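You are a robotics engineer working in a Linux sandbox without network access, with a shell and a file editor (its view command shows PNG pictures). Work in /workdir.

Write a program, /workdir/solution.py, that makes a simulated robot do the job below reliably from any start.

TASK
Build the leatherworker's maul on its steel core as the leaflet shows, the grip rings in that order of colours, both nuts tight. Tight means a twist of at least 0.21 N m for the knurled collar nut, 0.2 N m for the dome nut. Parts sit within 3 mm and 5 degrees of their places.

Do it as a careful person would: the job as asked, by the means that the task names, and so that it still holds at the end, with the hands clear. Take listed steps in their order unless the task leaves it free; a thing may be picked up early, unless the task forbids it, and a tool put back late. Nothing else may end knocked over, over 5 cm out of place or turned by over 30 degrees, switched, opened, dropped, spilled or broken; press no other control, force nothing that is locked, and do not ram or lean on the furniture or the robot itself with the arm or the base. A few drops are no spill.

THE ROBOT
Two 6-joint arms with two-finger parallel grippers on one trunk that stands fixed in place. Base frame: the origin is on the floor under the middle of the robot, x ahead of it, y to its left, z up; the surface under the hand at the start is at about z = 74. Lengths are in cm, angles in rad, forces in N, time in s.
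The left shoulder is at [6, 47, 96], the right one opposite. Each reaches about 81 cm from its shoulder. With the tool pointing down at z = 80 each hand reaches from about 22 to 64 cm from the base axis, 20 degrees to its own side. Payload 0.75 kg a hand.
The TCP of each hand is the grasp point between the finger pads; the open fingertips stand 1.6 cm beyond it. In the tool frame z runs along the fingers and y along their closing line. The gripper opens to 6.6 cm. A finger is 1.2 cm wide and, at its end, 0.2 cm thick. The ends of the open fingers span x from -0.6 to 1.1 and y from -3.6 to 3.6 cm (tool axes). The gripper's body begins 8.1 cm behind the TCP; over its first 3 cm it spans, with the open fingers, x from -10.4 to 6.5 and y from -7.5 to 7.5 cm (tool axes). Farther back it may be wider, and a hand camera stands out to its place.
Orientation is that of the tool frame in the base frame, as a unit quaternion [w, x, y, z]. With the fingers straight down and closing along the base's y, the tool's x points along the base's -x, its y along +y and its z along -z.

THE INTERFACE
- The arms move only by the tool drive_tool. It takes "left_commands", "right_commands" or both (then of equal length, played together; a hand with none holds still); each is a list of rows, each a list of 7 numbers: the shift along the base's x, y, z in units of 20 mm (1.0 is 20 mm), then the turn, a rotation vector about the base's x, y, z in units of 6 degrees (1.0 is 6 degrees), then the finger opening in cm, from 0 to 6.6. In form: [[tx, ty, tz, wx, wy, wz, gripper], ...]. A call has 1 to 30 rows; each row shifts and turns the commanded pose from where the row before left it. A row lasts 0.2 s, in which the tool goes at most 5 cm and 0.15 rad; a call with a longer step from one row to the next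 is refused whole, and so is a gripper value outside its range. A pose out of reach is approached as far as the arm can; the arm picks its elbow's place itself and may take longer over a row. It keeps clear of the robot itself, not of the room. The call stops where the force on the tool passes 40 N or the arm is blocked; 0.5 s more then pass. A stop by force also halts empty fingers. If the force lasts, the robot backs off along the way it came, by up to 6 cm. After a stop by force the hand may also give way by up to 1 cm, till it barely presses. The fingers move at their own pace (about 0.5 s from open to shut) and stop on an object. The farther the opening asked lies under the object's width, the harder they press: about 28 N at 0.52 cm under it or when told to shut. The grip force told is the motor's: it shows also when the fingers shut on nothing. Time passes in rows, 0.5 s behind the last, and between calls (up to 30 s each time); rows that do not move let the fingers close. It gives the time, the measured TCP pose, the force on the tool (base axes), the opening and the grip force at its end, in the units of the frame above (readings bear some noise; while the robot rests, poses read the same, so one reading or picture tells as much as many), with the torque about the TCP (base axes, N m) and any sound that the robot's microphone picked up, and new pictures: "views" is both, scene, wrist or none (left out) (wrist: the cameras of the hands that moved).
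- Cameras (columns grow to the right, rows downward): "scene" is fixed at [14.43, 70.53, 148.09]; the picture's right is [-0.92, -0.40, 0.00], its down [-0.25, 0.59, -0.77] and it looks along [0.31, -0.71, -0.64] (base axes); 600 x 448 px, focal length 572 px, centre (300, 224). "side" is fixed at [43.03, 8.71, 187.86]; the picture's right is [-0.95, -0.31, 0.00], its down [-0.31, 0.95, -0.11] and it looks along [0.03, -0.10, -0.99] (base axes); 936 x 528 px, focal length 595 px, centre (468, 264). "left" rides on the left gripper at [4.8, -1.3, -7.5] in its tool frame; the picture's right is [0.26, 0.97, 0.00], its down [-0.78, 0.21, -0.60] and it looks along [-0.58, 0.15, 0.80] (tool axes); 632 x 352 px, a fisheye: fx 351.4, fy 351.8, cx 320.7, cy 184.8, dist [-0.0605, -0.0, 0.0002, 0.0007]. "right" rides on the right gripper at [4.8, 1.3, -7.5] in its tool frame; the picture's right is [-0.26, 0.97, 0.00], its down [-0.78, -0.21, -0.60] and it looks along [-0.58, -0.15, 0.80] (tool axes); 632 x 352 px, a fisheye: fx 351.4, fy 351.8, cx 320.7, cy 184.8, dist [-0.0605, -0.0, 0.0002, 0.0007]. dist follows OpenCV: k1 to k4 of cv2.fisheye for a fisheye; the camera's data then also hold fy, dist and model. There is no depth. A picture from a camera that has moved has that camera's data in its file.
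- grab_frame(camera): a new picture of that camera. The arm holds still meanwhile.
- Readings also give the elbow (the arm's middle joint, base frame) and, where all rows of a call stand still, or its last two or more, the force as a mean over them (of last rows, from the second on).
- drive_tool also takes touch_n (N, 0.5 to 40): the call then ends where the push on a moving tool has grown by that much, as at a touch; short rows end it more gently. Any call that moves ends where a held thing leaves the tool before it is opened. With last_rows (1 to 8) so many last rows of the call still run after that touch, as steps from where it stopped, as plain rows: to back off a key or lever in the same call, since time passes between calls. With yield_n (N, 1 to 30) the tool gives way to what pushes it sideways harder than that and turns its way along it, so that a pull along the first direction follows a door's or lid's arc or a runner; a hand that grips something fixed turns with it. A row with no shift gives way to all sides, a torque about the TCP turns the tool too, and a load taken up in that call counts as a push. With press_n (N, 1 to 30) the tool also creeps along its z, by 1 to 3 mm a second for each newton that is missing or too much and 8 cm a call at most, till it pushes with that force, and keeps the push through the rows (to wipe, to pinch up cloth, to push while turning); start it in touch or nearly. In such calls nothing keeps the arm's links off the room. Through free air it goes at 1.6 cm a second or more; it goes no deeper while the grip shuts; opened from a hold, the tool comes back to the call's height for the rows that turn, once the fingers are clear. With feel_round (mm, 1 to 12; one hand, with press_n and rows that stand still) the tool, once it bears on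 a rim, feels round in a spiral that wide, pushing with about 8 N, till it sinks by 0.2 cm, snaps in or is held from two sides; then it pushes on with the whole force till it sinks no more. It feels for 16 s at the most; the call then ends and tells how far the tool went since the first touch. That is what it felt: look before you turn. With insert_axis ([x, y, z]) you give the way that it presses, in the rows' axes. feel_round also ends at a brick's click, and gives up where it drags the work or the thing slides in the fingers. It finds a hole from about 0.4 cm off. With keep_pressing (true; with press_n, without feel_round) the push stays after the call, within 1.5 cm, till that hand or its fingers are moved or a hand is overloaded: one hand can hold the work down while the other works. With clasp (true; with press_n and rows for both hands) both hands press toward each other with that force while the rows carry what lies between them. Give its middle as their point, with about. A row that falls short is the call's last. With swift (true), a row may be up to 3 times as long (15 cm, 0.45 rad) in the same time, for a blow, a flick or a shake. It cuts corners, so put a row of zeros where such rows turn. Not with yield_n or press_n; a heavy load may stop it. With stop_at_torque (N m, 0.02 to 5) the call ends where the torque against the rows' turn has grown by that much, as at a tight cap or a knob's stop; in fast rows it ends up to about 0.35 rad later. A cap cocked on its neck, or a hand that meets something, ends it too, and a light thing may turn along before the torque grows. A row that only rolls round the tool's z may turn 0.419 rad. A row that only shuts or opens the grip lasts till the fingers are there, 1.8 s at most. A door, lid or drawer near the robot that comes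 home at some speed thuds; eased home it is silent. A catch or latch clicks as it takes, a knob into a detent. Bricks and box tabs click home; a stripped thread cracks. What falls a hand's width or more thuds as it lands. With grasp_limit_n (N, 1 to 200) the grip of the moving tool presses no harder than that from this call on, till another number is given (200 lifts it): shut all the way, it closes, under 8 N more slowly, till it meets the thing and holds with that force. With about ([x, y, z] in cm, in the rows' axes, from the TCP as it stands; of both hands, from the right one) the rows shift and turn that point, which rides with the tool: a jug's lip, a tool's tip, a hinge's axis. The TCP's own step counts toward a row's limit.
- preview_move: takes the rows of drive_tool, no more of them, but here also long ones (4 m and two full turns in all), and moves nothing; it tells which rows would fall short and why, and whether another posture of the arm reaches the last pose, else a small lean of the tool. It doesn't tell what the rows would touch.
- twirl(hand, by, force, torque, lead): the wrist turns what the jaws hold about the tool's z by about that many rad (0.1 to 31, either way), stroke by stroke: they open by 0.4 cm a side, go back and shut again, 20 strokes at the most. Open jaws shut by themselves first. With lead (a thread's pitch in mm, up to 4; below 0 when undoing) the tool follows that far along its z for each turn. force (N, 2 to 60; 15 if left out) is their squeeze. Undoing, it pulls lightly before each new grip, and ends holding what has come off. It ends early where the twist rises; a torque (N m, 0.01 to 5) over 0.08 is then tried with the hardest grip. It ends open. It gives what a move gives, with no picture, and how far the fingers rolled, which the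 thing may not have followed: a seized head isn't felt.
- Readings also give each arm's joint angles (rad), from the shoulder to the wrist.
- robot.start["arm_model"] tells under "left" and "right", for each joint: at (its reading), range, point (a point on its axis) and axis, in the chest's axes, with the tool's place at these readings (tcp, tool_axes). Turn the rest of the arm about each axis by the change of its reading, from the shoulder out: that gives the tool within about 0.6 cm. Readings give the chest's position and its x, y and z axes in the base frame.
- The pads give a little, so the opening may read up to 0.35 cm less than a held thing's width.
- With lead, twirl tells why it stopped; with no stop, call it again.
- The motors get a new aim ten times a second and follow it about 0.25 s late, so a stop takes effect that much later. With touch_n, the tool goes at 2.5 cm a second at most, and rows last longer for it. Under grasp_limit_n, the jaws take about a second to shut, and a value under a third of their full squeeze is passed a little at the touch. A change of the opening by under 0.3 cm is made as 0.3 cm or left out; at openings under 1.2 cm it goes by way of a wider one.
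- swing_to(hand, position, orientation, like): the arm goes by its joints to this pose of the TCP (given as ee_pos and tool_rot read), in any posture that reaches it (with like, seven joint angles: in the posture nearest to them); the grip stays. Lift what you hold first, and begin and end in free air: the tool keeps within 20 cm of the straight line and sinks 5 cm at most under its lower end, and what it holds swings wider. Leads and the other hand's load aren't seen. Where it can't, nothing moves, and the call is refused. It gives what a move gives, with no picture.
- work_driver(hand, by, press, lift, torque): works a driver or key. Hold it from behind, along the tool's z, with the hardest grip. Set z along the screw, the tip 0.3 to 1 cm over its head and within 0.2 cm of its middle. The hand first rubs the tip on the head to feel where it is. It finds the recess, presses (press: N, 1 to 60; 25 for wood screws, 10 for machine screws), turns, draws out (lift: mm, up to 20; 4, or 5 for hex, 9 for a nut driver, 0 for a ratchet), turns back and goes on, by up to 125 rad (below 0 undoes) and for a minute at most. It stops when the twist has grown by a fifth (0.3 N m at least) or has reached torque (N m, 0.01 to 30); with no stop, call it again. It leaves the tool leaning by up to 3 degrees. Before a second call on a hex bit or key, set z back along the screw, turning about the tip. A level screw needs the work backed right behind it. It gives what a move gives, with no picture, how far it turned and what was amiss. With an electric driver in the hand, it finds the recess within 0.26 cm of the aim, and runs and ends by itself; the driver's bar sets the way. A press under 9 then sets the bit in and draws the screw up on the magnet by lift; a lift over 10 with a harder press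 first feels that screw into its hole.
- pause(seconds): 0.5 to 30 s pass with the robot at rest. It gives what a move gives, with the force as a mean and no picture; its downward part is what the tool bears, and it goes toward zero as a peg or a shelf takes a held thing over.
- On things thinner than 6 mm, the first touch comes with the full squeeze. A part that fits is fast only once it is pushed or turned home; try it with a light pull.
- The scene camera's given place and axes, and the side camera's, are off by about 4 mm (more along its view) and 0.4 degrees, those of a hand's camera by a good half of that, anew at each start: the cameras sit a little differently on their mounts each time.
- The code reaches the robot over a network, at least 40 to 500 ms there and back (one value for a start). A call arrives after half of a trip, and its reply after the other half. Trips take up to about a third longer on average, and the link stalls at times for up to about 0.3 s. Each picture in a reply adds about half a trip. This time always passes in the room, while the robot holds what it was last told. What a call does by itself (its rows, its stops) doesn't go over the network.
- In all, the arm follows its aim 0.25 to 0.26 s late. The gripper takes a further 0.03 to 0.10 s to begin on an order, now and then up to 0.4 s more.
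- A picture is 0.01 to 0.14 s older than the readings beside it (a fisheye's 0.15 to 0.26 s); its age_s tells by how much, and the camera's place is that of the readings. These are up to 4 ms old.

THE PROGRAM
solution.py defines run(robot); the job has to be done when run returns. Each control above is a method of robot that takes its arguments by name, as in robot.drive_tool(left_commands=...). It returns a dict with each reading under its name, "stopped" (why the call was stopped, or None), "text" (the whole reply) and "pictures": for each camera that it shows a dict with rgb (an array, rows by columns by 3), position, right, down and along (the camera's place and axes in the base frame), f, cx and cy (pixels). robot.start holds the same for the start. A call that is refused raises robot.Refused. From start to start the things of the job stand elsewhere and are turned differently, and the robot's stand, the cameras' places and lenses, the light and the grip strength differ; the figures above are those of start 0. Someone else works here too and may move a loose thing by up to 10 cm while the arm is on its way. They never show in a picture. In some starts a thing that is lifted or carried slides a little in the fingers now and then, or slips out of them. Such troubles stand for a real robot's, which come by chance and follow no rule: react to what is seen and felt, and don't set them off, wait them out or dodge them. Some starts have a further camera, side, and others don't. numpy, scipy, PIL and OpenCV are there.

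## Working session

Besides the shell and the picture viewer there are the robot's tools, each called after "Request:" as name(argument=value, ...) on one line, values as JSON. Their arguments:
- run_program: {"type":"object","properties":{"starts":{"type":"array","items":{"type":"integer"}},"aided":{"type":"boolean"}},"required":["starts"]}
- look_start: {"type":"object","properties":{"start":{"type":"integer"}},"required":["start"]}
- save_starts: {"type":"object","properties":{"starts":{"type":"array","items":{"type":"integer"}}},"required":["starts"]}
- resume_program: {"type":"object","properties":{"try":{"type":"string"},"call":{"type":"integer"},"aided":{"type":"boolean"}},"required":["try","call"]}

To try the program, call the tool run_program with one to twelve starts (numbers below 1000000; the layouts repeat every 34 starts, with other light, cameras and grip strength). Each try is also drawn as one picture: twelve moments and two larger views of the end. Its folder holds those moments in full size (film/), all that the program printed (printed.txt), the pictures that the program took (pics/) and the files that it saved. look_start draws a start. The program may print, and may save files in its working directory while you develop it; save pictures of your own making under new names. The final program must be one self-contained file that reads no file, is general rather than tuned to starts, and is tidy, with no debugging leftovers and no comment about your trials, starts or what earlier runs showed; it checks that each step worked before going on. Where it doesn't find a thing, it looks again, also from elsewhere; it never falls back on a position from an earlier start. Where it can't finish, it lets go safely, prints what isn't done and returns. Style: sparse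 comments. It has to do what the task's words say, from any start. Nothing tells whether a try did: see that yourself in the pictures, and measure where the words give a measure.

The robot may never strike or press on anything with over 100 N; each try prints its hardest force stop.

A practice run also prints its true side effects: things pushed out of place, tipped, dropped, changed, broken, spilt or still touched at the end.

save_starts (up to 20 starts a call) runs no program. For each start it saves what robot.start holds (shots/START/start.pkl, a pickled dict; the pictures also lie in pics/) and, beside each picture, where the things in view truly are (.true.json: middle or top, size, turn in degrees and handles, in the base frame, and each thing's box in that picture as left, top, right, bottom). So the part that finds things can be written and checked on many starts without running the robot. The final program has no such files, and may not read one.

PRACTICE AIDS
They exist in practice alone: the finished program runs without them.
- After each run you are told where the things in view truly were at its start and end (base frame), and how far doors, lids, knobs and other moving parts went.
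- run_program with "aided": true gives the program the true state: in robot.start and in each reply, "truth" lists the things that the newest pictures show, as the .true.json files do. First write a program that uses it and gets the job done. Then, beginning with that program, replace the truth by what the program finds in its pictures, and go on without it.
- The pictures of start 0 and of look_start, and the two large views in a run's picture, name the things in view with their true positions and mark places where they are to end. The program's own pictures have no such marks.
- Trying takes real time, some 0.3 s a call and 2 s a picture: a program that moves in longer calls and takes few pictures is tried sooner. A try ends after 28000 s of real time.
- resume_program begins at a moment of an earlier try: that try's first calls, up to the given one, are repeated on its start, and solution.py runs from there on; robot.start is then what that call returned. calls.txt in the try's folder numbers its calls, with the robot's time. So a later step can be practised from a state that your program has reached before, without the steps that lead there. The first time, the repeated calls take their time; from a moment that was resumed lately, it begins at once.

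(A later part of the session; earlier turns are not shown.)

```bash
cd /workdir; cat src/job.py
```

```text
SURVEY = [((24, 40, 100), 0, -5), ((40, 42, 101), -25, -15), ((52, 40, 101), -75, 0), ((38, 22, 102), 5, -12),
          ((33, 7, 101), -10, 0), ((24, 18, 98), -50, 10), ((30, 14, 92), 35, 5), ((31, 33, 90), -35, 20)]
RINGS = [c + " ring" for c in "black brown beige red beige red beige brown black".split()]


class Job:
    def __init__(self, robot):
        self.robot, self.world = robot, World()
        self.arms = [Arm(robot, "left"), Arm(robot, "right")]
        self.stands = {name: Stand() for name in ("scene", "side") if name in robot.start["pictures"]}
        self.planner = self.builder = None
        self.todo = [KINDS[name] for name in ["head", "plate", "collar nut", *RINGS, "pommel", "dome nut"]]
        self.seat, self.bias = 1.0, np.zeros(2)

    def picture(self, name, mount):
        return View(self.robot.grab_frame(camera=name)["pictures"][name], mount)

    def look(self, arm):
        return self.picture(arm.name, arm)

    def go(self, arm, q, **options):
        """Take the hand to these joint positions by a free way."""
        path = [q]
        if self.planner:
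            path = Room(self.world).route(arm, q, max(arm.width, arm.grip), arm.held and arm.held.solid())
        stopped = arm.follow(path, **options)
        if stopped:
            raise Mishap(f"the {arm.name} arm was stopped: {stopped}")

    def line(self, arm, p, R, pace=0.5, **options):
        """Move the tool straight to a pose. Gives why it stopped, or None."""
        p0, R0 = arm.pose()
        turn, path, q = rotvec(R @ R0.T), [], arm.q
        for t in np.linspace(0, 1, int(max(np.linalg.norm(p - p0) / 1.2, np.linalg.norm(turn) / 0.06)) + 2)[1:]:
            q = arm.solve(p0 + t * (p - p0), rot(t * turn) @ R0, q)
            if q is None:
                raise Mishap(f"a place is out of the {arm.name} arm's reach")
            path.append(q)
        return arm.follow(path, pace, **options)

    def shift(self, arm, d, **options):
        p, R = arm.pose()
        return self.line(arm, p + d, R, **options)

    def park(self, arm):
        home = arm.solve(np.array([22, 52 * arm.side, 104.0]), tool(0, 0))
        if abs(arm.q - home).max() > 0.1:
            self.go(arm, home)

    def clear_for(self, arm):
        self.park(self.arms[arm is self.arms[0]])

    def survey(self):
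        for arm in self.arms:
            self.park(arm)
        views = [self.picture(name, stand) for name, stand in self.stands.items()]
        for arm in self.arms:
            self.clear_for(arm)
            for (x, y, z), yaw, tilt in SURVEY:
                R = tool(np.radians(yaw * arm.side), np.radians(tilt))
                self.go(arm, arm.solve(np.array([x, y * arm.side, z], float), R), still=2)
                views.append(self.look(arm))
            if not self.planner and not arm.find_pads(views[-len(SURVEY):]):
                raise Trouble(f"the {arm.name} hand's fingertips aren't found in its pictures")
        return views

    def get_bearings(self):
        """Find board, core, leaflet and parts, and with them the errors of the arms and cameras."""
        world = self.world
        for arm in self.arms:
            p, R = arm.pose()
            self.go(arm, arm.solve(np.r_[p[:2], max(p[2], 104)], R))
            self.park(arm)
        world.views = self.survey()
        world.calibrate(self.arms)
        world.find_core()
        world.find_leaflet()
        self.planner = Planner(world, self.arms)
        arm = self.builder = self.planner.builder
        self.clear_for(arm)
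        for yaw, tilt in ((0.7, 45), (0.2, 30), (-0.2, 50), (-0.7, 35)):
            p, R = self.planner.on_core(Grip(KINDS["plate"], np.radians(tilt)), CORE_TOP + 1, yaw)
            q = arm.solve(p - 5 * unit(R[:, 2] * [1, 1, 0]), R)
            if strain(q) < 2:
                self.go(arm, q, still=2)
                view = self.look(arm)
                world.views.append(view)
                for span in (0.4, 0.15):
                    good = world.sight_core(view, span)
                    world.sight_board(view, 25 * span)
                    world.adjust(rounds=2)
                log("tipview", good, world.core.points(CORE_TOP * UP), view.wobble.x * 100)
                show(view, "tip")
        keep("survey", self)
        world.take_stock(world.views, self.todo)
        log("core", world.core.x[:3], np.degrees(world.core.x[3:]), world.leaflet, [a.pad_shift for a in self.arms])
        world.views = []

    def search(self):
        """Look over the whole table anew, and from closer by if the next part isn't seen."""
        world, kind = self.world, self.todo[0]
        views = self.survey()
        world.take_stock(views, self.todo)
        for x in (34, 50, 66):
            if not any(part.kind is kind for part in world.parts):
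                for y in (-50, -30, -10, 10, 30):
                    arm, P = self.arms[y < 0], np.array([x, y, BOARD])
                    stances = self.planner.stances(arm, P, (24, 32))
                    if stances:
                        self.clear_for(arm)
                        self.go(arm, min(stances, key=first)[1], still=2)
                        views.append(self.look(arm))
                world.take_stock(views, self.todo)

    def locate(self, arm, part, near):
        """A close look at a part; more of them, from other sides, unless it plainly stands as thought."""
        kind, views = part.kind, []
        stances = self.planner.stances(arm, part.centre, np.array([15, 19, 24, 30, 36]) + kind.half)
        if not stances:
            raise Trouble(f"the {kind.name} can't be looked at")
        arm.grip = OPEN
        for count in (1, 2, 3):
            def cost(stance):
                sight = unit(stance[2] - part.centre)
                apart = min([np.linalg.norm(sight - unit(v.cam.c - part.centre)) for v in views], default=1)
                return stance[0] + 0.4 * abs(stance[1] - near).max() - 4 * min(apart, 0.55)
            self.go(arm, min(stances, key=cost)[1], still=2)
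            views.append(self.look(arm))
            if count == 1 and part.axis[2] > 0.995 and (kind.name != "dome nut" or part.sure):
                fit = self.world.refind(part, views[0])
                log("locate", kind.name, arm.name, fit.centre - part.centre, fit.score, fit.seen)
                show(views[0], "pick", fit)
                if fit.score > 0.42:
                    break
            elif count > 1:
                fits = self.world.identify(part.centre, views, [kind]) + [fit_part(views, kind, part.centre, part.axis)]
                fit = max(fits, key=lambda f: f.score)
                log("identify", kind.name, arm.name, fit.centre, fit.axis, fit.scores, [(f.axis.round(1), round(f.score, 2)) for f in fits])
                for v in views:
                    show(v, "ident", fit)
                if fit.score > 0.5 or fit.score < 0.2:
                    break
        if fit.score < 0.3:
            self.world.parts.remove(part)
            raise Mishap(f"the {kind.name} isn't where it was")
        part.centre, part.axis, part.sure = fit.centre, fit.axis, True

    def pick(self, arm, part, grip, frame):
        kind = part.kind
        p, R = grip.on(part.centre, frame)
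        arm.grip = grip.width
        self.go(arm, arm.solve(p + 3.5 * UP, R, arm.q))
        self.world.parts.remove(part)
        stopped = self.line(arm, p + 0.4 * UP, R, touch_n=TOUCH)
        if not stopped:
            ok = arm.settle(p, R, (0.12, 0.12, 0.1), 0.03, 4, touch_n=TOUCH)
        log(" at", stopped, arm.pose()[0] - p, arm.force, np.degrees(grip.tilt), arm.q)
        if np.linalg.norm(arm.pose()[0] - p) > 0.4:
            self.world.parts.append(part)
            raise Mishap(f"the fingers don't get round the {kind.name}")
        arm.set_grip(0)
        log(" width", arm.width, arm.pose()[0] - p, arm.reply[arm.name + "_finger_force"])
        if abs(arm.width + 0.1 - 2 * kind.radius) > 0.35:
            self.world.parts.append(part)
            raise Mishap(f"the {kind.name} isn't between the fingers")
        arm.held = grip
        self.line(arm, p + 3.5 * UP, R, still=2)
        self.inspect(arm, self.look(arm))

    def inspect(self, arm, view):
        """Measure how the part sits in the fingers."""
        held, (p, R) = arm.held, arm.pose()
        if arm.width < held.kind.radius:
            raise Mishap(f"the {held.kind.name} has slipped out")
        centre, fits = p + R @ held.centre, []
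        for reach, turn in ((9, 0), (36, 0), (36, 0.25), (36, -0.25), (45, 0.5), (45, -0.5)):
            axis = R @ ry(turn) @ held.axis
            start = slide(view, held.kind, centre, axis, reach)
            fits.append(fit_part([view], held.kind, start, axis, 3 * np.eye(3), 0.1, anchor=centre))
            if fits[-1].score > 0.9 * held.score:
                break
        fit = max(fits, key=lambda f: f.score)
        centre, axis = (fit.centre - p) @ R, fit.axis @ R
        show(view, "held", fit)
        log(" held", (centre - held.centre) @ held.R.T, np.degrees(np.cross(held.axis, axis)), fit.score, fit.seen, arm.width, len(fits))
        if fit.score < 0.2:
            raise Mishap(f"the {held.kind.name} isn't seen in the fingers")
        held.centre, held.axis, held.score = centre, axis, fit.score
        return fit

    def set_down(self, arm, strict=True):
        put = strict and self.planner.puts(arm, arm.held, self.seat) or self.planner.puts(arm, arm.held, self.seat, strict=False)
        if not put:
            raise Trouble(f"there is no place to set the {arm.held.kind.name} down")
        part, frame = put
        p, R = arm.held.on(part.centre, frame)
        self.go(arm, arm.solve(p + 3.5 * UP, R, arm.q), still=2)
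        self.inspect(arm, self.look(arm))
        p, R = arm.held.on(part.centre + 0.08 * UP, frame)
        stopped = self.line(arm, p + 0.3 * UP, R, touch_n=TOUCH)
        if not stopped:
            arm.settle(p, R, (0.5, 0.5, 0.08), 0.05, 3, touch_n=TOUCH)
        log(" put", part.centre, stopped, arm.pose()[0] - p, arm.force)
        if arm.pose()[0][2] > p[2] + 0.5:
            raise Mishap(f"something lies under the {part.kind.name}")
        self.release(arm)
        self.shift(arm, 3.5 * UP)
        self.world.parts.append(part)

    def release(self, arm):
        held, arm.held = arm.held, None
        arm.set_grip(held.width)

    def fetch(self, kind):
        """Get a part into the builder's hand; one that it can't take as it lies is first set down for it."""
        seen_by = None
        for _ in range(8):
            choices = [(*self.planner.step(part, self.seat), part) for part in self.world.parts if part.kind is kind]
            if not choices:
                raise Mishap(f"no {kind.name} is found")
            cost, arm, grip, frame, direct, part = min(choices, key=first)
            if arm is None:
                raise Trouble(f"no hand can get at the {kind.name}")
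            log("fetch", kind.name, part.centre, part.axis, arm.name, direct, cost, arm.reply["clock"])
            self.clear_for(arm)
            if seen_by != (arm, part):
                self.locate(arm, part, arm.solve(*grip.on(part.centre, frame)))
                seen_by = arm, part
                continue
            self.pick(arm, part, grip, frame)
            if direct:
                return
            self.set_down(arm)
        raise Mishap(f"the {kind.name} doesn't come to lie well")

    def sight_tip(self, views):
        """The core has some play in its socket: find anew how it leans."""
        core = self.world.core
        core.guess, core.spread = core.x.copy(), np.array([0.02, 0.02, 1e-3, 0.004, 0.004, 1e-4])
        before = core.points(CORE_TOP * UP)
        for span in (0.35, 0.12):
            good = [self.world.sight_core(view, span, max(self.seat + 0.2, CORE_TOP - 7)) for view in views]
            self.world.adjust(views, 2)
        log(" tip", np.array(good), core.points(CORE_TOP * UP), (core.points(CORE_TOP * UP) - before) @ rz(self.planner.bearing))
        for v in views:
            show(v, "tip")

    def sink(self, pose_at, start, end):
        """Lower the held part by the shoulder alone, which keeps it over the tip. Gives how high its foot is then."""
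        arm = self.builder
        for _ in range(9):
            foot = start + arm.pose()[0][2] - pose_at(start)[0][2]
            log("  sink", (arm.pose()[0] - pose_at(CORE_TOP)[0]) @ rz(self.planner.bearing), arm.force @ rz(self.planner.bearing))
            if foot < end or arm.force[2] > BEARING:
                break
            arm.nudge(np.array([0, 0.25 / -jacobian(arm.q)[2, 1], 0, 0, 0, 0]), touch_n=TOUCH)
        return foot

    def engage(self, yaw):
        """Bring the held part's bore over the core's tip."""
        arm, held, planner = self.builder, self.builder.held, self.planner
        sides = [arm.solve(*planner.on_core(held, CORE_TOP + 2.2, yaw + turn)) for turn in (-0.7, 0.7, 0)]
        self.go(arm, min(sides, key=lambda q: 9 if q is None else strain(q) + 2 * (q is sides[2]) + 0.2 * abs(q - arm.q).max()), still=2)
        views = [self.look(arm)]
        self.inspect(arm, views[0])
        for offset in ((0, 0), (0.14, 0), (-0.14, 0), (0, 0.12), (0, -0.12), (0.28, 0), (-0.28, 0), (0, 0)):
            self.line(arm, *planner.on_core(held, CORE_TOP + 1.1, yaw), pace=0.8, still=2)
            views[1:] = [self.look(arm)]
            self.inspect(arm, views[1])
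            self.sight_tip(views)
            miss = rz(planner.bearing + yaw) @ [*(self.bias + offset), 0]

            def pose_at(foot):
                p, R = planner.on_core(held, foot, yaw)
                return p + miss, R
            ok = arm.settle(*pose_at(CORE_TOP + 0.5), (0.04, 0.04, 0.22), 0.015)
            log(" over", ok, offset, np.degrees(yaw), arm.q)
            self.sink(pose_at, CORE_TOP + 0.5, CORE_TOP - 0.7)
            view = self.look(arm)
            fit = self.inspect(arm, view)
            at = (fit.centre - held.kind.half * fit.axis - self.world.core.points(CORE_TOP * UP)) @ rz(planner.bearing + yaw)
            log(" in", at, arm.force)
            if at[2] < -0.4 or held.kind.name == "dome nut" and np.linalg.norm(at[:2]) < 0.3:
                return
            self.shift(arm, 1.2 * UP)
        raise Mishap(f"the {held.kind.name} doesn't go onto the core")

    def lower(self, yaw, end):
        """Slide the held part down the core."""
        arm, held, foot = self.builder, self.builder.held, CORE_TOP - 0.7
        for foot in np.linspace(foot, end + 0.5, int((foot - end) / 5) + 2)[1:]:
            p, R = self.planner.on_core(held, foot, yaw)
            stopped = self.line(arm, p, R, touch_n=25)
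            log(" down", foot, stopped, arm.pose()[0] - p, arm.force)
            if stopped:
                break
        self.inspect(arm, self.look(arm))
        p, R = self.planner.on_core(held, end + 0.15, yaw)
        arm.settle(p, R, (0.15, 0.15, 0.12), 0.04, 3, touch_n=TOUCH)
        log(" down", arm.pose()[0] - p, arm.force)

    def back_off(self):
        arm = self.builder
        self.shift(arm, UP - 4.5 * unit(arm.pose()[1][:, 2] * [1, 1, 0]), still=2)

    def foot_of(self, kind, foot, view):
        """How high up the core a part is seen that is thought to stand so high, and how well."""
        core = self.world.core
        centre, axis = core.points((foot + kind.half) * UP), rot(core.x[3:])[:, 2]
        fit = fit_part([view], kind, centre, axis, np.diag([8, 8, 0.3]), 0.002, (9, 7, 5, 3, 2, 1.5))
        show(view, "seat", fit)
        log(" foot", kind.name, foot, fit.centre - centre, fit.score, fit.seen)
        return foot + (fit.centre - centre) @ axis, fit.score

    def mount(self, kind):
        arm = self.builder
        self.fetch(kind)
        end = {"collar nut": SHANK_TOP - 0.1, "dome nut": CORE_TOP - 0.1}.get(kind.name, self.seat)
        cost, yaw = self.planner.heading(arm.held, Room(self.world), end)
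        if yaw is None:
            raise Mishap(f"the {kind.name} can't be put on as it is held")
        self.engage(yaw)
        if kind.name == "dome nut":
            self.start_nut(yaw)
        else:
            self.lower(yaw, end)
        self.release(arm)
        self.back_off()
        foot, score = self.foot_of(kind, end, self.look(arm))
        if score < 0.2 or abs(foot - end) > 0.4:
            raise Mishap(f"the {kind.name} isn't seen in its place")
        if kind.pitch:
            self.tighten(kind, foot)

    def start_nut(self, yaw):
        arm, held = self.builder, self.builder.held
        foot = CORE_TOP + arm.pose()[0][2] - self.planner.on_core(held, CORE_TOP, yaw)[0][2]
        path = self.planner.arc(held, foot, yaw - np.radians(np.arange(0, 76, 7.5)), arm.q, held.kind.pitch)
        path = path[1:next((k for k, q in enumerate(path) if strain(q) > 1), None)]
        for part in np.array_split(path, 2):
            stopped = arm.follow(part, free=False)
            log(" start", len(path), stopped, arm.pose()[0] - arm.forward(part[-1])[0], arm.force, arm.torque)

    def tighten(self, kind, foot):
        arm, planner = self.builder, self.planner
        grip, yaws = planner.sweep(kind, foot, self.seat)
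        log("sweep", np.degrees(grip.tilt), np.degrees(yaws[[0, -1]]))
        p, R = planner.on_core(grip, foot, yaws[0])
        arm.grip = grip.width
        self.go(arm, arm.solve(p - 4 * R[:, 2], R, arm.q))
        self.line(arm, p, R, still=2)
        advance, hard = kind.pitch * (yaws[0] - yaws[-1]) / (2 * np.pi), 0
        for k in range(int(1.4 / advance)):
            seen, score = self.foot_of(kind, foot, self.look(arm))
            foot += 0.5 * (seen - foot) * (score > 0.25)
            p, R = planner.on_core(grip, foot, yaws[0])
            ok = arm.settle(p, R, (0.1, 0.1, 0.12), 0.04, 3)
            near = foot < self.seat + 0.25
            arm.set_grip(0, grasp_limit_n=LIMIT(hard))
            log(k, "foot", foot, ok, "w", arm.width, arm.reply[arm.name + "_finger_force"], arm.force, arm.torque, arm.reply["clock"])
            path = planner.arc(grip, foot, yaws, arm.q, kind.pitch)[1:]
            twists = []
            for part in np.array_split(path, 5 if near else 1):
                stopped = arm.follow(part, 1.6, free=False)
                log("    ", stopped, arm.pose()[0] - arm.forward(part[-1])[0], np.degrees(rotvec(arm.pose()[1] @ arm.forward(part[-1])[1].T)), arm.force, arm.torque, arm.width, sounds(arm))
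                twists.append(arm.torque[2])
                if stopped or arm.torque[2] > MOST:
                    break
            hard += max(twists) > 0.3
            arm.set_grip(grip.width, grasp_limit_n=200)
            if hard >= HARD or arm.torque[2] > MOST or max(twists) > MOST:
                break
            foot = max(foot - advance, self.seat - 0.1)
            arm.follow(planner.arc(grip, foot, yaws[::-1], arm.q)[1:], 2, still=2)
        self.back_off()
        self.foot_of(kind, self.seat, self.look(arm))

    def recover(self):
        """Free the hands after a mishap."""
        for arm in self.arms:
            p, R = arm.pose()
            at_core = np.linalg.norm((p - self.world.core.x[:3])[:2]) < 4
            if arm.held and arm.width > arm.held.kind.radius and not (at_core and p[2] < BOARD + CORE_TOP):
                self.shift(arm, 2 * UP)
                self.set_down(arm, strict=False)
            elif at_core or p[2] < BOARD + 6:
                arm.held = None
                arm.set_grip(max(arm.grip, arm.width + 1.2))
                self.back_off() if at_core else self.shift(arm, 4 * UP)
            arm.held, arm.grip = None, OPEN

    def build(self):
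        while self.todo:
            kind = self.todo[0]
            for attempt in range(4):
                try:
                    if attempt:
                        self.recover()
                        self.search()
                    self.mount(kind)
                    break
                except Mishap as mishap:
                    log("MISHAP", traceback.format_exc(limit=-2))
                    reason = mishap
            else:
                raise reason
            core = self.world.core
            self.world.stack.append(Fit(kind, core.points((self.seat + kind.half) * UP), rot(core.x[3:])[:, 2]))
            self.seat += 2 * kind.half
            self.todo.pop(0)
        for arm in self.arms:
            self.park(arm)
```

```bash
cd /workdir; cat src/plan.py
```

```text
def first(entry):
    return entry[0]


def solid(points):
    points = np.array(points, float)
    return points, np.unique(ConvexHull(points).equations.round(6), axis=0)


def box(*spans):
    return solid([(x, y, z) for x in spans[0] for y in spans[1] for z in spans[2]])


TIP, EASY = (-0.3, 1.0), 3.3
FINGER = solid([(x, y, z) for z, xs, thick in ((1.6, TIP, 0.25), (-4.5, (-3, 2.6), 2.2), (-7.5, (-3, 2.6), 2.2))
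                for x in xs for y in (0, thick)])
BODY = [box((-3, 2), (-7.6, 7.6), (-9.7, -7.2)), box((-3.8, 2), (-3, 3), (-23, -9.7)),
        box((-10.5, -4), (-3, 3), (-13.5, -9)), box((2, 6.5), (-3, 3), (-11, -7))]


def shell(kind, centre, axis):
    """Points on a part's surface."""
    u, v = across(axis)
    circle = np.outer(np.cos(ANGLES[::3]), u) + np.outer(np.sin(ANGLES[::3]), v)
    heights = np.linspace(-kind.half, kind.half, 2 + int(kind.half))
    rings = [kind.radius * circle + h * axis for h in heights] + [0.5 * kind.radius * circle[::2] + kind.half * axis]
    return centre + np.vstack(rings)


class Room:
    """What the hand has to stay clear of."""

    def __init__(self, world, without=None):
        self.world = world
        core = world.core
        rod = core.points(np.outer(np.arange(0.5, CORE_TOP, 0.5), UP))
        socket = core.x[:3] + np.c_[3.8 * np.cos(ANGLES[::2]), 3.8 * np.sin(ANGLES[::2]), np.full(24, 0.7)]
        rim = world.board.points(board_rim(1.0)[0])
        parts = [shell(p.kind, p.centre, p.axis) for p in world.parts + world.stack if p is not without]
        self.points = np.vstack([rod, socket, rim, *parts])
        self.radii = np.r_[np.where(rod[:, 2] < BOARD + SHANK_TOP, SHANK, ROD), np.zeros(len(self.points) - len(rod))]

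    def gap(self, arm, q, width, held=None, floor=0.0):
        """The least distance of the hand, the forearm and a held part; floor is added to that from the table."""
        p, R = arm.forward(q)
        near = np.linalg.norm(self.points - p, axis=1) < 28
        local, radii = (self.points[near] - p) @ R, self.radii[near]
        jaw = np.c_[local[:, 0], abs(local[:, 1]) - width / 2, local[:, 2]]
        pieces = BODY + ([held] if held else [])
        gaps = [(local @ planes[:, :3].T + planes[:, 3]).max(1) for _, planes in pieces]
        gaps.append((jaw @ FINGER[1][:, :3].T + FINGER[1][:, 3]).max(1))
        gap = (np.min(gaps, 0) - radii).min(initial=9)
        wrist = p - HAND * R[:, 2]
        back = -(rz(q[0]) @ ry(q[1] + q[2]))[:, 2]
        d = self.points[:45] - wrist
        gap = min(gap, np.linalg.norm(d - np.outer(np.clip(d @ back, 0, FOREARM), back), axis=1).min() - 4)
        tips = FINGER[0] + [0, width / 2, 0]
        P = p + np.vstack([tips, tips * [1, -1, 1]] + [corners for corners, _ in pieces]) @ R.T
        return min(gap, (P[:, 2] - self.world.surface(P)).min() + floor, self.world.within(P).min())

    def passable(self, arm, path, width, held, margin):
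        for a, b in zip(path, path[1:]):
            count = int(max(abs(b - a)[:3].max() * 50, abs(b - a)[3:].max() * 16)) + 2
            if any(self.gap(arm, q, width, held) < margin for q in np.linspace(a, b, count)):
                return False
        return True

    def route(self, arm, goal, width, held=None):
        """Joint positions that lead to the goal: straight, else over raised or drawn-back places."""
        def aside(q, height, back):
            p, R = arm.forward(q)
            p = np.r_[p[:2] - back * unit(p[:2] - arm.shoulder[:2]), max(p[2] + 1, height)]
            return arm.solve(p, R, q)
        ends = [self.gap(arm, q, width, held) for q in (arm.q, goal)]
        ways = [[]]
        for back in (0, 6, 14):
            for height in (85, 92, 102, 106):
                up, down = aside(arm.q, height, back), aside(goal, height, back)
                ways += [[up], [down], [up, down], [aside(arm.q, 85, 0), up, down, aside(goal, 85, 0)]]
        ways = [[arm.q, *way, goal] for way in ways if all(q is not None for q in way)]
        ways.sort(key=lambda way: abs(np.diff(way, axis=0) * [2, 2, 2, 1, 1, 1]).max(1).sum() + 0.05 * len(way))
        for margin in (2.0, 1.0, 0.4):
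            for way in ways:
                if self.passable(arm, way, width, held, min(margin, min(ends) - 0.1 / margin)):
                    return way[1:]
        raise Trouble(f"the {arm.name} arm finds no free way")


def strain(q):
    """How awkward a posture is: near the wrist's dead point, a joint's end or full stretch."""
    if q is None:
        return np.inf
    slack = np.minimum(q - LOW, HIGH - q).min()
    return 6 * max(0, 0.3 - abs(q[4])) + 6 * max(0, 0.2 - slack) + 3 * max(0, 0.75 - q[2]) + 0.05 * q[3] ** 2


def align(a, b):
    """The least turn that takes direction a to b."""
    c = np.cross(a, b)
    return rot(unit(c) * np.arctan2(np.linalg.norm(c), a @ b))


def frames(axis):
    """Frames round an axis, as columns: heading, closing line, axis. The first has a level closing line."""
    level = unit(np.cross(axis, [1.0, 0, 0] if abs(axis[2]) > 0.99 else -UP))
    return [np.c_[np.cross(level, axis), level, axis] @ rz(a) for a in np.radians(np.arange(0, 360, 10))]


class Grip:
    """A part between the fingers: its middle and axis in the tool's frame.

    The tool leans by tilt against the part's axis, and the fingers' leading corner lies by the axis, near the
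    part's far face. Past a quarter turn they come from below, and end where a dome begins.
    """

    def __init__(self, kind, tilt, depth=0.0):
        self.kind, self.tilt, self.R = kind, tilt, tool(0, tilt)
        corners = np.array([[x, 0, 1.6] for x in TIP]) @ self.R.T
        share = np.clip(0.5 + np.tan(tilt), 0, 1)
        bite = 3.6 if kind.name == "head" else 0.22
        rise = bite - kind.half - corners[:, 2].min() if np.cos(tilt) > 0 else 0.1 - corners[:, 2].max()
        self.centre = -np.array([depth - corners[:, 0] @ [1 - share, share], 0, rise]) @ self.R
        self.axis, self.width, self.score = self.R[2], min(2 * kind.radius + 1.2, OPEN), 0.45

    def solid(self):
        return solid(shell(self.kind, self.centre, self.axis)[::2])

    def on(self, centre, frame):
        """The tool's pose with the part at this middle, in this frame."""
        R = frame @ self.R
        R = align(R @ self.axis, frame[:, 2]) @ R
        return centre - R @ self.centre, R


class Planner:
    """Chooses grips, places and postures."""

    def __init__(self, world, arms):
        self.world, self.arms = world, arms
        self.builder = min(arms, key=lambda arm: np.linalg.norm(arm.shoulder - world.core.x[:3]))
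        self.bearing = np.arctan2(*(world.core.x[:2] - self.builder.shoulder[:2])[::-1])

    def on_core(self, grip, foot, yaw):
        """The tool's pose with the part's foot so high up the core."""
        core = self.world.core
        return grip.on(core.points((foot + grip.kind.half) * UP), rot(core.x[3:]) @ rz(self.bearing + yaw))

    def stances(self, arm, P, distances):
        """Joints from which the hand's camera sees a place between the open fingers: cost, joints, camera's place."""
        room, found = Room(self.world), []
        bearing = np.arctan2(*(P[:2] - arm.shoulder[:2])[::-1])
        sight, eye = unit([-0.42, 0.1 * arm.side, 0.9]), np.array([4.8, -1.3 * arm.side, -7.5])
        tall = room.points[room.points[:, 2] > P[2] + 1]
        for distance in distances:
            for tilt in np.radians([-25, -10, 5, 20, 35]):
                for off in np.radians([0, -25, 25, -55, 55]):
                    R = tool(bearing + off, tilt)
                    camera = P - R @ sight * distance
                    q = arm.solve(camera - R @ eye, R)
                    if strain(q) < 1.5 and room.gap(arm, q, OPEN) > 1.5:
                        hidden = np.linalg.norm(np.linspace(camera, P, 25)[:-5, None] - tall, axis=2).min(initial=9)
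                        found.append((strain(q) + distance / 10 + max(0, 2.5 - hidden), q, camera))
        return found

    def reach(self, arm, room, grip, centre, turns):
        """The cheapest of these frames in which the hand can come down on a part, as cost and frame."""
        ways = []
        for frame in turns:
            p, R = grip.on(centre, frame)
            q = arm.solve(p, R) if R[2, 2] < -0.3 else None
            over = None if q is None else arm.solve(p + 3.5 * UP, R, q)
            if over is not None:
                cost = strain(q) + strain(over) + 4 * abs(R[2, 1]) + 0.15 * abs(q[3]) + 0.1 * q[5] ** 2
                ways.append((cost, frame, q, over))
        best = (np.inf, None)
        for cost, frame, q, over in sorted(ways, key=first):
            if cost < best[0]:
                gap = min(room.gap(arm, k, grip.width, floor=0.75) for k in (q, over))
                if gap > 0.3:
                    best = min(best, (cost + 2 * max(0, 0.95 - gap), frame), key=first)
        return best

    def heading(self, grip, room, seat):
        """The cheapest heading with which a part held so goes from over the tip down to its seat, and the cost."""
        arm, best = self.builder, (np.inf, None)
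        for yaw in np.radians([0, -10, 10, -20, 20, -30, 30, -40, 40, -50, 50, -60, 60]):
            cost, q = 0.3 * yaw ** 2, None
            for foot in np.linspace(CORE_TOP + 1.5, seat, 6):
                before, q = q, arm.solve(*self.on_core(grip, foot, yaw), q)
                cost += strain(q) / 2
                if q is None or cost > best[0]:
                    break
                cost += 0 if before is None else 0.3 * abs(q - before).max()
            else:
                gap = room.gap(arm, q, grip.width, floor=1)
                if gap > 0.05:
                    best = min(best, (cost + 3 * max(0, 0.6 - gap), yaw), key=first)
        return best

    def axes(self, part):
        """The directions that may count as a part's up."""
        return [part.axis] if part.kind.name in ("dome nut", "pommel") else [part.axis, -part.axis]

    def takes(self, part, seat, without=None):
        """The cheapest way for the builder to take a part straight to the core: cost, grip, frame."""
        room, best = Room(self.world, without or part), (np.inf, None, None)
        for tilt in np.radians([60, 65] if part.kind.name == "head" else [30, 35, 40, 45, 50, 60, 70, 80]):
            grip = Grip(part.kind, tilt)
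            cost, frame = self.reach(self.builder, room, grip, part.centre, [f for a in self.axes(part) for f in frames(a)])
            if cost < best[0]:
                best = min(best, (cost + self.heading(grip, room, seat)[0] + tilt, grip, frame), key=first)
        return best

    def lifts(self, part, without=None):
        """Ways for either arm to take a part in order to stand it up; a part on its head goes on its side first."""
        room, turns, ways = Room(self.world, without or part), [f for a in self.axes(part) for f in frames(a)], []
        lying = abs(part.axis[2]) < 0.4
        tilts = [40, 45, 50, -40, -45] if lying else [0, 15, 30, 40, 50, -20, -40]
        if max(a[2] for a in self.axes(part)) < -0.4:
            tilts = [130, 135, 140, -130, -135, -140]
        for arm in self.arms:
            for tilt in np.radians(tilts):
                grip = Grip(part.kind, tilt)
                cost, frame = self.reach(arm, room, grip, part.centre, turns)
                if frame is not None:
                    ways.append((cost + 0.3 * (arm is not self.builder) + 0.5 * abs(tilt - 0.3), arm, grip, frame))
        return sorted(ways, key=first)

    def spots(self, kind, room, near):
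        """Free, flat places before the builder, best first."""
        core = self.world.core.x[:3]
        P = grid(27, 56, core[1] - 32, core[1] + 24, 0, 2.0).reshape(-1, 3)
        P[:, 2] = self.world.surface(P)
        others = room.points[room.points[:, 2] > BOARD + 0.05]
        free = np.linalg.norm(P[:, None, :2] - others[:, :2], axis=2).min(1) - kind.radius
        cost = 0.5 * np.maximum(0, 6 - free) + 0.03 * np.linalg.norm(P - near, axis=1)
        cost += 0.1 * np.maximum(0, abs(np.linalg.norm((P - self.builder.shoulder)[:, :2], axis=1) - 50) - 8)
        cost += 0.2 * np.maximum(0, 14 - np.linalg.norm(P - core, axis=1))
        good = (free > 2) & (abs(self.world.off_board(P)) > kind.radius + 2)
        return P[good][np.argsort(cost[good])]

    def puts(self, arm, grip, seat, without=None, strict=True):
        """Where to set down a part held so, that it can go on from there: the part as it will lie, and the frame."""
        room, kind, upright = Room(self.world, without), grip.kind, np.cos(grip.tilt) > 0
        turns = frames(UP) if upright else [f @ ry(a) for f in frames(UP) for a in (np.pi / 2, -np.pi / 2)]
        tried = []
        for P in self.spots(kind, room, without.centre if without else arm.pose()[0]):
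            if len(tried) < 30 and all(np.linalg.norm(P - other) > 3 for other in tried):
                tried.append(P)
                centre = P + UP * (kind.half if upright else kind.radius)
                cost, frame = self.reach(arm, room, grip, centre, turns)
                if cost < 3 or cost < np.inf and not strict:
                    part = Fit(kind, centre, frame[:, 2])
                    if not strict or (self.takes(part, seat, without)[0] < EASY if upright else self.lifts(part, without)):
                        return part, frame
        return None

    def step(self, part, seat):
        """The next move with a part: cost, arm, grip, frame, and whether it goes straight to the core."""
        cost, grip, frame = self.takes(part, seat)
        for extra, arm, other, turn in self.lifts(part)[:8] if cost > EASY else ():
            if extra + EASY - 0.5 < cost and self.puts(arm, other, seat, part):
                return extra + EASY, arm, other, turn, False
        return cost, grip and self.builder, grip, frame, True

    def arc(self, grip, foot, yaws, near, pitch=0.0):
        """Joint positions that carry the fingers round a nut on the core."""
        path = []
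        for yaw in yaws:
            q = self.builder.solve(*self.on_core(grip, foot + pitch * (yaw - yaws[0]) / (2 * np.pi), yaw), near)
            near = near if q is None else q
            path.append(q)
        return path

    def sweep(self, kind, foot, seat):
        """The grip and the headings, clockwise, that give a nut's longest clear stroke."""
        arm, room, best = self.builder, Room(self.world), (0, None, None)
        for tilt in np.radians(np.arange(25, 81, 5)):
            grip, ends = Grip(kind, tilt, 0.45 * np.sin(tilt)), []
            for way in (1, -1):
                yaws = way * np.radians(np.arange(0, 76, 7.5))
                high, low = (self.arc(grip, height, yaws, None) for height in (foot, seat))
                k = 0
                while (k < len(yaws) and max(strain(high[k]), strain(low[k])) < 0.5
                       and abs(low[k] - low[max(k - 1, 0)]).max() < 0.42 and room.gap(arm, low[k], grip.width) > 0.05):
                    k += 1
                ends.append(yaws[:k])
            yaws = np.r_[ends[0][::-1], ends[1][1:]]
            best = max(best, (len(yaws) + tilt, grip, yaws), key=first)
        if len(best[2]) < 5:
            raise Trouble(f"there is no room to turn the {kind.name}")
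        return best[1:]
```

```bash
cd /workdir; cat src/world.py
```

```text
BOARD_HALF = np.array([14.0, 38.0])
ROD, SHANK, SHANK_TOP, CORE_TOP = 0.4, 0.6, 9.5, 21.6


def grid(x0, x1, y0, y1, z, step):
    x, y = np.meshgrid(np.arange(x0, x1, step), np.arange(y0, y1, step), indexing="ij")
    return np.dstack([x, y, np.full_like(x, z, float)])


def board_rim(step):
    """Points along the board's upper edge, anticlockwise, and the edge's direction there."""
    corners = np.c_[BOARD_HALF * [(1, 1), (-1, 1), (-1, -1), (1, -1), (1, 1)], np.zeros(5)]
    sides = [np.linspace(a, b, int(np.linalg.norm(b - a) / step) + 2)[1:-1] for a, b in zip(corners, corners[1:])]
    return np.vstack(sides), np.vstack([[unit(side[1] - side[0])] * len(side) for side in sides])


class World:
    """What the pictures tell: board, core and parts, fitted together with the errors of arms and cameras."""

    def __init__(self):
        self.views, self.parts, self.stack = [], [], []
        self.board = self.core = self.leaflet = None

    def adjust(self, views=None, rounds=3):
        """Bundle adjustment over the survey. With views of its own, the mounts' errors stay as they are."""
        slack = 1 if views is None else 0
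        views = [v for v in views or self.views if v.sightings]
        if not views:
            return
        blocks = list(dict.fromkeys(b for v in views for b in (v.mount.calib, v.wobble, *v.sightings)))
        ends = np.cumsum([len(b.x) for b in blocks])
        slots = {b: np.arange(e - len(b.x), e) for b, e in zip(blocks, ends)}
        tie = np.concatenate([b.spread for b in blocks]) ** -2.0
        moves = []
        for v in views:
            R0, c0 = v.place(v.mount.calib.x)
            steps = [v.place(v.mount.calib.x + 1e-4 * e) for e in np.eye(len(v.mount.calib.x))]
            moves.append(slack * np.array([np.r_[c - c0, (R @ R0.T)[[2, 0, 1], [1, 2, 0]]] for R, c in steps]).T / 1e-4)
        for _ in range(rounds):
            H, g = np.diag(tie), tie * np.concatenate([b.guess - b.x for b in blocks])
            for v, move in zip(views, moves):
                for mark, (local, uv, n, sigma) in v.sightings.items():
                    P = mark.points(local)
                    miss, G = ((uv - v.cam.project(P)) * n).sum(1), slopes(v.cam, P, n)
                    own = -np.c_[G, np.cross(P - v.cam.c, G)]
                    J = np.c_[own @ move, own, G, np.cross(P - mark.x[:3], G)]
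                    w = sigma ** -2.0 / (1 + (miss / sigma / 2.5) ** 2)
                    k = np.r_[slots[v.mount.calib], slots[v.wobble], slots[mark]]
                    H[np.ix_(k, k)] += (J.T * w) @ J
                    g[k] += (J.T * w) @ miss
            step = np.linalg.solve(H, g)
            for b in blocks:
                if slack or all(b is not v.mount.calib for v in views):
                    b.x = b.x + step[slots[b]]
            for v in self.views if slack else views:
                v.update()

    def find_board(self):
        P = grid(10, 100, -80, 70, BOARD, 1.0)
        total, count = 0, 0.5
        for v in self.views:
            uv = v.cam.project(P)
            shown = v.shows(uv)
            total, count = total + (v.like("pale", uv) - v.like("mat", uv)) * shown, count + shown
        found = []
        for yaw in np.radians(np.arange(-45, 45, 3)):
            over = (abs(grid(-45, 46, -45, 46, 0, 1.0) @ rz(yaw))[..., :2] - BOARD_HALF).max(2)
            match = cv2.filter2D(total / count, -1, (over < 0) * 1.5 - (over < 4), borderType=cv2.BORDER_CONSTANT)
            found.append((match.max(), yaw, P.reshape(-1, 3)[match.argmax()]))
        score, yaw, middle = max(found, key=lambda f: f[0])
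        if score < 0.8 * BOARD_HALF.prod():
            raise Trouble("the board isn't found")
        self.board = Block([*middle, 0, 0, yaw], [5, 5, 0.005, 1e-4, 1e-4, 0.1])

    def off_board(self, P):
        """How far points lie beyond the board's edge; below zero on it."""
        return (abs((np.asarray(P) - self.board.x[:3]) @ rz(self.board.x[5]))[..., :2] - BOARD_HALF).max(-1)

    def swivel(self, arm):
        """A first guess of the wrist's errors: the offsets that lay the board best into its pictures."""
        rng = np.random.default_rng(0)
        clouds = []
        for v in [v for v in self.views if v.mount is arm]:
            uv = rng.uniform(0, 1, (1500, 2)) * v.size
            P = v.cam.on_level(uv, BOARD)
            keep = v.shows(uv) & (abs(self.off_board(P)) < 6) & (v.cam.ray(uv)[:, 2] < -0.3)
            clouds.append((v, v.cam.ray(uv[keep]) @ v.cam.R, (v.like("pale", uv) - v.like("mat", uv))[keep]))

        def match(x):
            total = 0
            for v, rays, pale in clouds:
                R, c = v.place(x)
                d = rays @ R.T
                total -= pale @ np.clip(self.off_board(c + d * (BOARD - c[2]) / d[:, 2:]), -1, 1)
            return total
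        for step in (0.04, 0.04, 0.02, 0.01):
            trials = [arm.calib.x + np.r_[0, 0, 0, step * (np.array(k) - 1), np.zeros(9)] for k in np.ndindex(3, 3, 3)]
            arm.calib.x = max(trials, key=match)
        for v in self.views:
            v.update()

    def sight_board(self, view, span, sigma=1.0):
        local, along = board_rim(1.5)
        along = along @ rz(self.board.x[5]).T
        P = self.board.points(local)
        uv, n = normals(view.cam, P, (along, np.cross(along, UP)))
        t = np.arange(-span - 1, span + 1.1, 0.5)
        line, m = uv[:, None] + t[:, None] * n[:, None], n[:, None]
        gate = view.like("pale", line - 2.5 * m) * view.like("pale", line - 5 * m) * (1 - view.like("pale", line + 2.5 * m))
        e = view.edge(line, m)
        off, at, real = crest(t, gate * np.minimum(e, 0.08), e)
        uv = uv + off[:, None] * n
        keep = real & (gate[at] > 0.5) & (e[at] > 0.02) & view.shows(uv) & view.inside(uv, 6)
        keep &= (view.cam.c[2] - BOARD > 0.25 * np.linalg.norm(P - view.cam.c, axis=1))
        view.sightings[self.board] = local[keep], uv[keep], n[keep], sigma * 1.5

    def calibrate(self, arms):
        self.find_board()
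        for arm in arms:
            self.swivel(arm)
        for span in (24, 14, 7, 3):
            for v in self.views:
                self.sight_board(v, span if v.mount in arms else span / 2 + 1, span / 6 + 0.3)
            self.adjust()

    def surface(self, P):
        return np.where(self.off_board(P) < 0, BOARD, MAT)

    def within(self, P):
        """How far points keep from the leaflet, the shelf over it, the walls and the robot's own stand."""
        x, y, z = np.transpose(P)
        leaflet = (self.leaflet + 0.45 * (z - MAT) - x) * 0.91
        shelf = np.maximum(self.leaflet - 4 - x, 110 - z)
        return np.min([leaflet, shelf, 58 - abs(y - self.board.x[1]) + 30 * (y > 0), np.maximum(x - 19, z - 86)], 0)

    def find_leaflet(self):
        """The leaflet's foot is the nearest long pale edge on the mat behind the board."""
        P = grid(self.board.x[0] + BOARD_HALF[0] + 2.5, 95, self.board.x[1] - 50, self.board.x[1] + 35, MAT, 0.25)
        pale = self.overlay(self.views, P, lambda v, uv: v.like("pale", uv)) > 0.6
        rows = np.flatnonzero(pale.sum(1) > 40)
        if not len(rows):
            raise Trouble("the leaflet isn't found")
        self.leaflet = P[rows[0], 0, 0]

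    def overlay(self, views, P, measure):
        """A measure laid from the pictures onto these points and averaged, near and steep views counting most."""
        total, count = 0, 1e-4
        for v in views:
            uv, d = v.cam.project(P), v.cam.c - P
            weight = v.shows(uv) * np.clip(d[..., 2] / (d * d).sum(-1) - 0.005, 0.001, 0.03)
            total, count = total + weight * measure(v, uv), count + weight
        return (total / count).astype(np.float32)

    def find_core(self):
        P = grid(20, 85, -65, 55, BOARD + 0.7, 0.25)
        wood = self.overlay(self.views, P, lambda v, uv: v.like("beige", uv)) * (self.off_board(P) < 0)
        r = np.linalg.norm(grid(-5, 5.1, -5, 5.1, 0, 0.25), axis=2)
        rim, rest = abs(r - 3.25) < 0.35, (r < 2.3) | (abs(r - 4.6) < 0.3)
        match = cv2.filter2D(wood, -1, rim / rim.sum() - rest / rest.sum())
        if match.max() < 0.2:
            raise Trouble("the core isn't found")
        x, y, _ = P.reshape(-1, 3)[match.argmax()]
        self.core = Block([x, y, BOARD, 0, 0, 0], [1, 1, 0.02, 0.03, 0.03, 1e-4])
        for span in (0.6, 0.3, 0.15):
            for v in self.views:
                self.sight_core(v, span)
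            self.adjust()

    def sight_core(self, view, span, low=1.5, high=CORE_TOP - 0.3):
        """The two edges of the bare core between these heights, within span cm of where it is thought to be."""
        cam = view.cam
        heights = np.arange(low, high, 0.25 if high - low > 8 else 0.1)
        heights = heights[abs(heights - SHANK_TOP + 0.5) > 1]
        axis = rot(self.core.x[3:])[:, 2]
        side = unit(np.cross(axis, self.core.x[:3] - cam.c))
        radii = np.where(heights < SHANK_TOP, SHANK, ROD)
        local = np.outer(heights, UP) + np.array([-1, 1])[:, None, None] * np.outer(radii, side @ rot(self.core.x[3:]))
        P = self.core.points(local)
        uv, n = normals(cam, P, (axis, side))
        keep = view.shows(uv).all(0) & (abs(cam.ray(uv) @ axis) < 0.93).all(0)
        view.sightings.pop(self.core, None)
        if keep.sum() < 6:
            return 0
        local, uv, n, P = local[:, keep], uv[:, keep], n[:, keep], P[:, keep]
        scale = cam.f[0] / np.linalg.norm(P[0] - cam.c, axis=1)
        ends = np.arange(-span, span, 0.7 / scale.max())
        share = np.linspace(0, 1, keep.sum())
        lines = (ends[:, None, None] * share + ends[:, None] * (1 - share)).reshape(-1, len(share)) * scale
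        e = view.edge(uv + lines[:, None, :, None] * n, n)
        uv = uv + lines[np.sqrt((e / (e + 0.04)).prod(1)).sum(1).argmax()][:, None] * n
        t = np.arange(-2, 2.1, 0.5)
        e = view.edge(uv[:, :, None] + t[:, None] * n[:, :, None], n[:, :, None]).reshape(-1, len(t))
        off, at, real = crest(t, e * np.exp(-t * t / 2), e)
        off = off.reshape(2, -1)
        good = (real & (e[at] > 0.02)).reshape(2, -1).all(0) & (abs(off[0] - off[1]) < 1.6)
        if good.sum() >= 4:
            uv = uv + off[..., None] * n
            view.sightings[self.core] = *(a[:, good].reshape(2 * good.sum(), -1) for a in (local, uv, n)), 1.8
        return good.mean()

    def views_of(self, P, views, count=6):
        def worth(v):
            d = v.cam.c - P
            about = v.cam.project(P + np.array([[0, 0, 0], [2, 0, 0], [-2, 0, 0], [0, 2, 0], [0, -2, 0]]))
            shown = v.shows(about)
            return shown.mean() ** 2 * (shown.sum() > 2) * v.cam.f[0] / (d @ d) * d[2] ** 0.5 * (d @ d) ** 0.25
        ranked = sorted(((worth(v), k) for k, v in enumerate(views)), reverse=True)
        return [views[k] for w, k in ranked[:count] if w > 0]

    def candidates(self, views):
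        """Places that stand out in a part's colour, by colour."""
        P = grid(22, 80, -62, 50, 0, 0.4)
        off = self.off_board(P)
        P[..., 2] = self.surface(P)

        def pale(v, uv):
            light, like = sample(v.light, uv), v.like("pale", uv)
            plain = ((like > 0.6) & (off < -0.4) & v.shows(uv)).astype(np.float32) + 1e-4
            for _ in range(2):
                usual = cv2.blur(light * plain, (35, 35)) / cv2.blur(plain, (35, 35))
                plain = plain / (1 + ((light - usual) / 0.08) ** 2)
            odd = np.clip(abs(light - usual) / 0.12 - 0.25, 0, 1)
            return like * np.where(off > 0.4, 1, odd * (off < -0.4))
        found = {}
        for colour in sorted({k.colour for k in KINDS.values()}):
            if colour == "pale":
                hull, size = self.overlay(views, P, pale), 3.5
            else:
                hull, size = self.overlay(views, P + 0.7 * UP, lambda v, uv: v.like(colour, uv)), 2.2
            hull[np.linalg.norm(P[..., :2] - self.core.x[:2], axis=2) < 4.3] = 0
            peak = cv2.GaussianBlur(hull, (0, 0), size) - 0.8 * cv2.GaussianBlur(hull, (0, 0), 3 * size)
            tops = (peak > 0.1) & (peak >= cv2.dilate(peak, np.ones((9, 9))))
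            found[colour] = P[tops][np.argsort(-peak[tops])[:16]]
        return found

    def rests(self, kind, P, unusual):
        """Middles and axes that a part at rest about here may have, with how sure its height and axis then are."""
        off, x, y = self.off_board(P), *P[:2]
        levels = [z for z, there in ((BOARD, off < 1.2), (MAT, off > kind.radius - 1.8)) if there]
        if unusual:
            turns = np.arange(0, 2 * np.pi if kind.name == "dome nut" else np.pi, np.pi / 8)
            poses = [(z + kind.radius, rz(a)[0], 30, 0.05) for z in levels for a in turns]
        else:
            ways = (UP, -UP) if kind.name == "dome nut" else (UP,)
            poses = [(z + kind.half, way, 100, 0.001) for z in levels for way in ways]
            out = unit([self.off_board(P + d) - off for d in np.eye(3) * 0.01])
            for a in (0.3, 0.5, 0.75) if -1.2 < off < kind.radius + 1.5 else ():
                z = MAT + kind.radius * np.sin(a) + kind.half * np.cos(a)
                poses.append((z, UP * np.cos(a) + out * np.sin(a), 3, 0.05))
        return [(np.array([x, y, z]), axis, np.diag([0.3, 0.3, sure]), spread) for z, axis, sure, spread in poses]

    def examine(self, kind, P, views, unusual):
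        reach = {"head": 3.3, "plate": 1.5}.get(kind.name, 0.75)
        shifts = grid(-reach, reach + 0.01, -reach, reach + 0.01, 0, 0.15).reshape(-1, 3)
        tried = []
        for centre, axis, *ties in self.rests(kind, P, unusual):
            score = 0
            for v in views[:4]:
                Q, n, bore = outline(v.cam, kind, centre, axis, 24)
                uv = v.cam.project(Q) + (v.cam.project(centre + shifts) - v.cam.project(centre))[:, None]
                score = score + evidence(v, kind, uv, n, bore)[0].mean(1)
            tried.append((score.max(), centre + shifts[score.argmax()], axis, *ties))
        tried.sort(key=lambda t: -t[0])
        return [fit_part(views, kind, *t[1:], (4, 3, 2, 1.5)) for t in tried[:3] if t[0] > 0.7 * tried[0][0]]

    def identify(self, P, views, kinds):
        near, fits = self.views_of(P, views), []
        for unusual in (False, True) if near else ():
            if not any(f.score > 0.5 for f in fits):
                fits += [f for kind in kinds for f in self.examine(kind, P, near, unusual)]
        return fits

    def detect(self, views, kinds):
        """The best fit among these kinds at each place that stands out."""
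        fits = [f for colour, places in self.candidates(views).items() for P in places
                for f in self.identify(P, views, [k for k in kinds if k.colour == colour])]
        best = []
        for f in sorted(fits, key=lambda f: -f.score):
            if f.score > 0.1 and all(np.linalg.norm(f.centre - g.centre) > 0.7 * (f.kind.radius + g.kind.radius) for g in best):
                best.append(f)
        return best

    def take_stock(self, views, wanted):
        """The loose parts: of each kind as many of the best fits as are still to be put on."""
        self.parts = []
        for fit in self.detect(views, list(dict.fromkeys(wanted))):
            if fit.score > 0.33 and sum(part.kind is fit.kind for part in self.parts) < wanted.count(fit.kind):
                self.parts.append(fit)
            log("  stock", fit in self.parts, fit.kind.name, fit.centre, fit.axis, fit.score)

    def refind(self, part, view):
        """A part that stands flat, from one close picture."""
        start = view.cam.on_level(view.cam.project(slide(view, part.kind, part.centre, part.axis, 15)), part.centre[2])
        return fit_part([view], part.kind, start, part.axis, np.diag([0.3, 0.3, 100]), 0.002, anchor=part.centre)
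```

```bash
cd /workdir; ls runs; for s in 5 21 11; do echo == $s; tail -n 12 runs/009_start$s/log.txt | cut -c1-220; ls runs/009_start$s runs/009_start$s/pics | head -40; done
```

```text
003_start5
004_start5
004_start7
005_start5
006_start0
006_start16
006_start22
006_start26
006_start4
006_start9
007_start11
007_start7
008_start11
009_start0
009_start11
009_start12
009_start16
009_start2
009_start21
009_start3
009_start31
009_start4
009_start5
== 5
Traceback (most recent call last):
  File "solution.py", line 1650, in run
    job.get_bearings()
    ~~~~~~~~~~~~~~~~^^
  File "solution.py", line 1252, in get_bearings
    world.views = self.survey()
                  ~~~~~~~~~~~^^
  File "solution.py", line 1242, in survey
    raise Trouble(f"the {arm.name} hand's fingertips aren't found in its pictures")
<run_path>.Trouble: the left hand's fingertips aren't found in its pictures

END 8.8 Wed Dec 30 23:27:43 2026 1.28
runs/009_start5:
calls.txt
film
film.png
log.txt
pics
printed.txt
solution.py

runs/009_start5/pics:
000_left.json
000_left.png
000_right.json
000_right.png
000_scene.json
000_scene.png
000_side.json
000_side.png
006_scene.json
006_scene.png
007_side.json
007_side.png
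009_left.json
009_left.png
012_left.json
012_left.png
014_left.json
014_left.png
017_left.json
017_left.png
019_left.json
019_left.png
021_left.json
021_left.png
024_left.json
024_left.png
026_left.json
026_left.png
== 21
Traceback (most recent call last):
  File "solution.py", line 1650, in run
    job.get_bearings()
    ~~~~~~~~~~~~~~~~^^
  File "solution.py", line 1252, in get_bearings
    world.views = self.survey()
                  ~~~~~~~~~~~^^
  File "solution.py", line 1242, in survey
    raise Trouble(f"the {arm.name} hand's fingertips aren't found in its pictures")
<run_path>.Trouble: the left hand's fingertips aren't found in its pictures

END 9.7 Wed Dec 30 23:27:45 2026 1.22
runs/009_start21:
calls.txt
film
film.png
log.txt
pics
printed.txt
solution.py

runs/009_start21/pics:
000_left.json
000_left.png
000_right.json
000_right.png
000_scene.json
000_scene.png
000_side.json
000_side.png
006_scene.json
006_scene.png
007_side.json
007_side.png
009_left.json
009_left.png
012_left.json
012_left.png
014_left.json
014_left.png
017_left.json
017_left.png
019_left.json
019_left.png
022_left.json
022_left.png
024_left.json
024_left.png
027_left.json
027_left.png
== 11
           ~~~~~~~~~^^^^^^^^^^^^^^^^^^^^^
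  File "solution.py", line 502, in send
    self.read(self.robot.drive_tool(**{self.name + "_commands": part}, **options))
              ~~~~~~~~~~~~~~~~~~~~~^^^^^^^^^^^^^^^^^^^^^^^^^^^^^^^^^^^^^^^^^^^^^^
           ~~~~~~~~~~~~^^
Refused: row 1 steps farther than a row can; nothing moved

END 157.8 Wed Dec 30 23:30:31 2026 17.66
runs/009_start11:
calls.txt
d001_tip.jpg
d002_tip.jpg
d003_tip.jpg
d004_tip.jpg
d005_pick.jpg
d006_held.jpg
d007_held.jpg
d008_held.jpg
d009_tip.jpg
d010_tip.jpg
d011_held.jpg
d012_held.jpg
d013_seat.jpg
d014_pick.jpg
d015_held.jpg
d016_held.jpg
film
film.png
log.txt
pics
printed.txt
solution.py
survey.pkl

runs/009_start11/pics:
000_left.json
000_left.png
000_right.json
000_right.png
000_scene.json
000_scene.png
000_side.json
000_side.png
006_scene.json
006_scene.png
007_side.json
007_side.png
009_left.json
```

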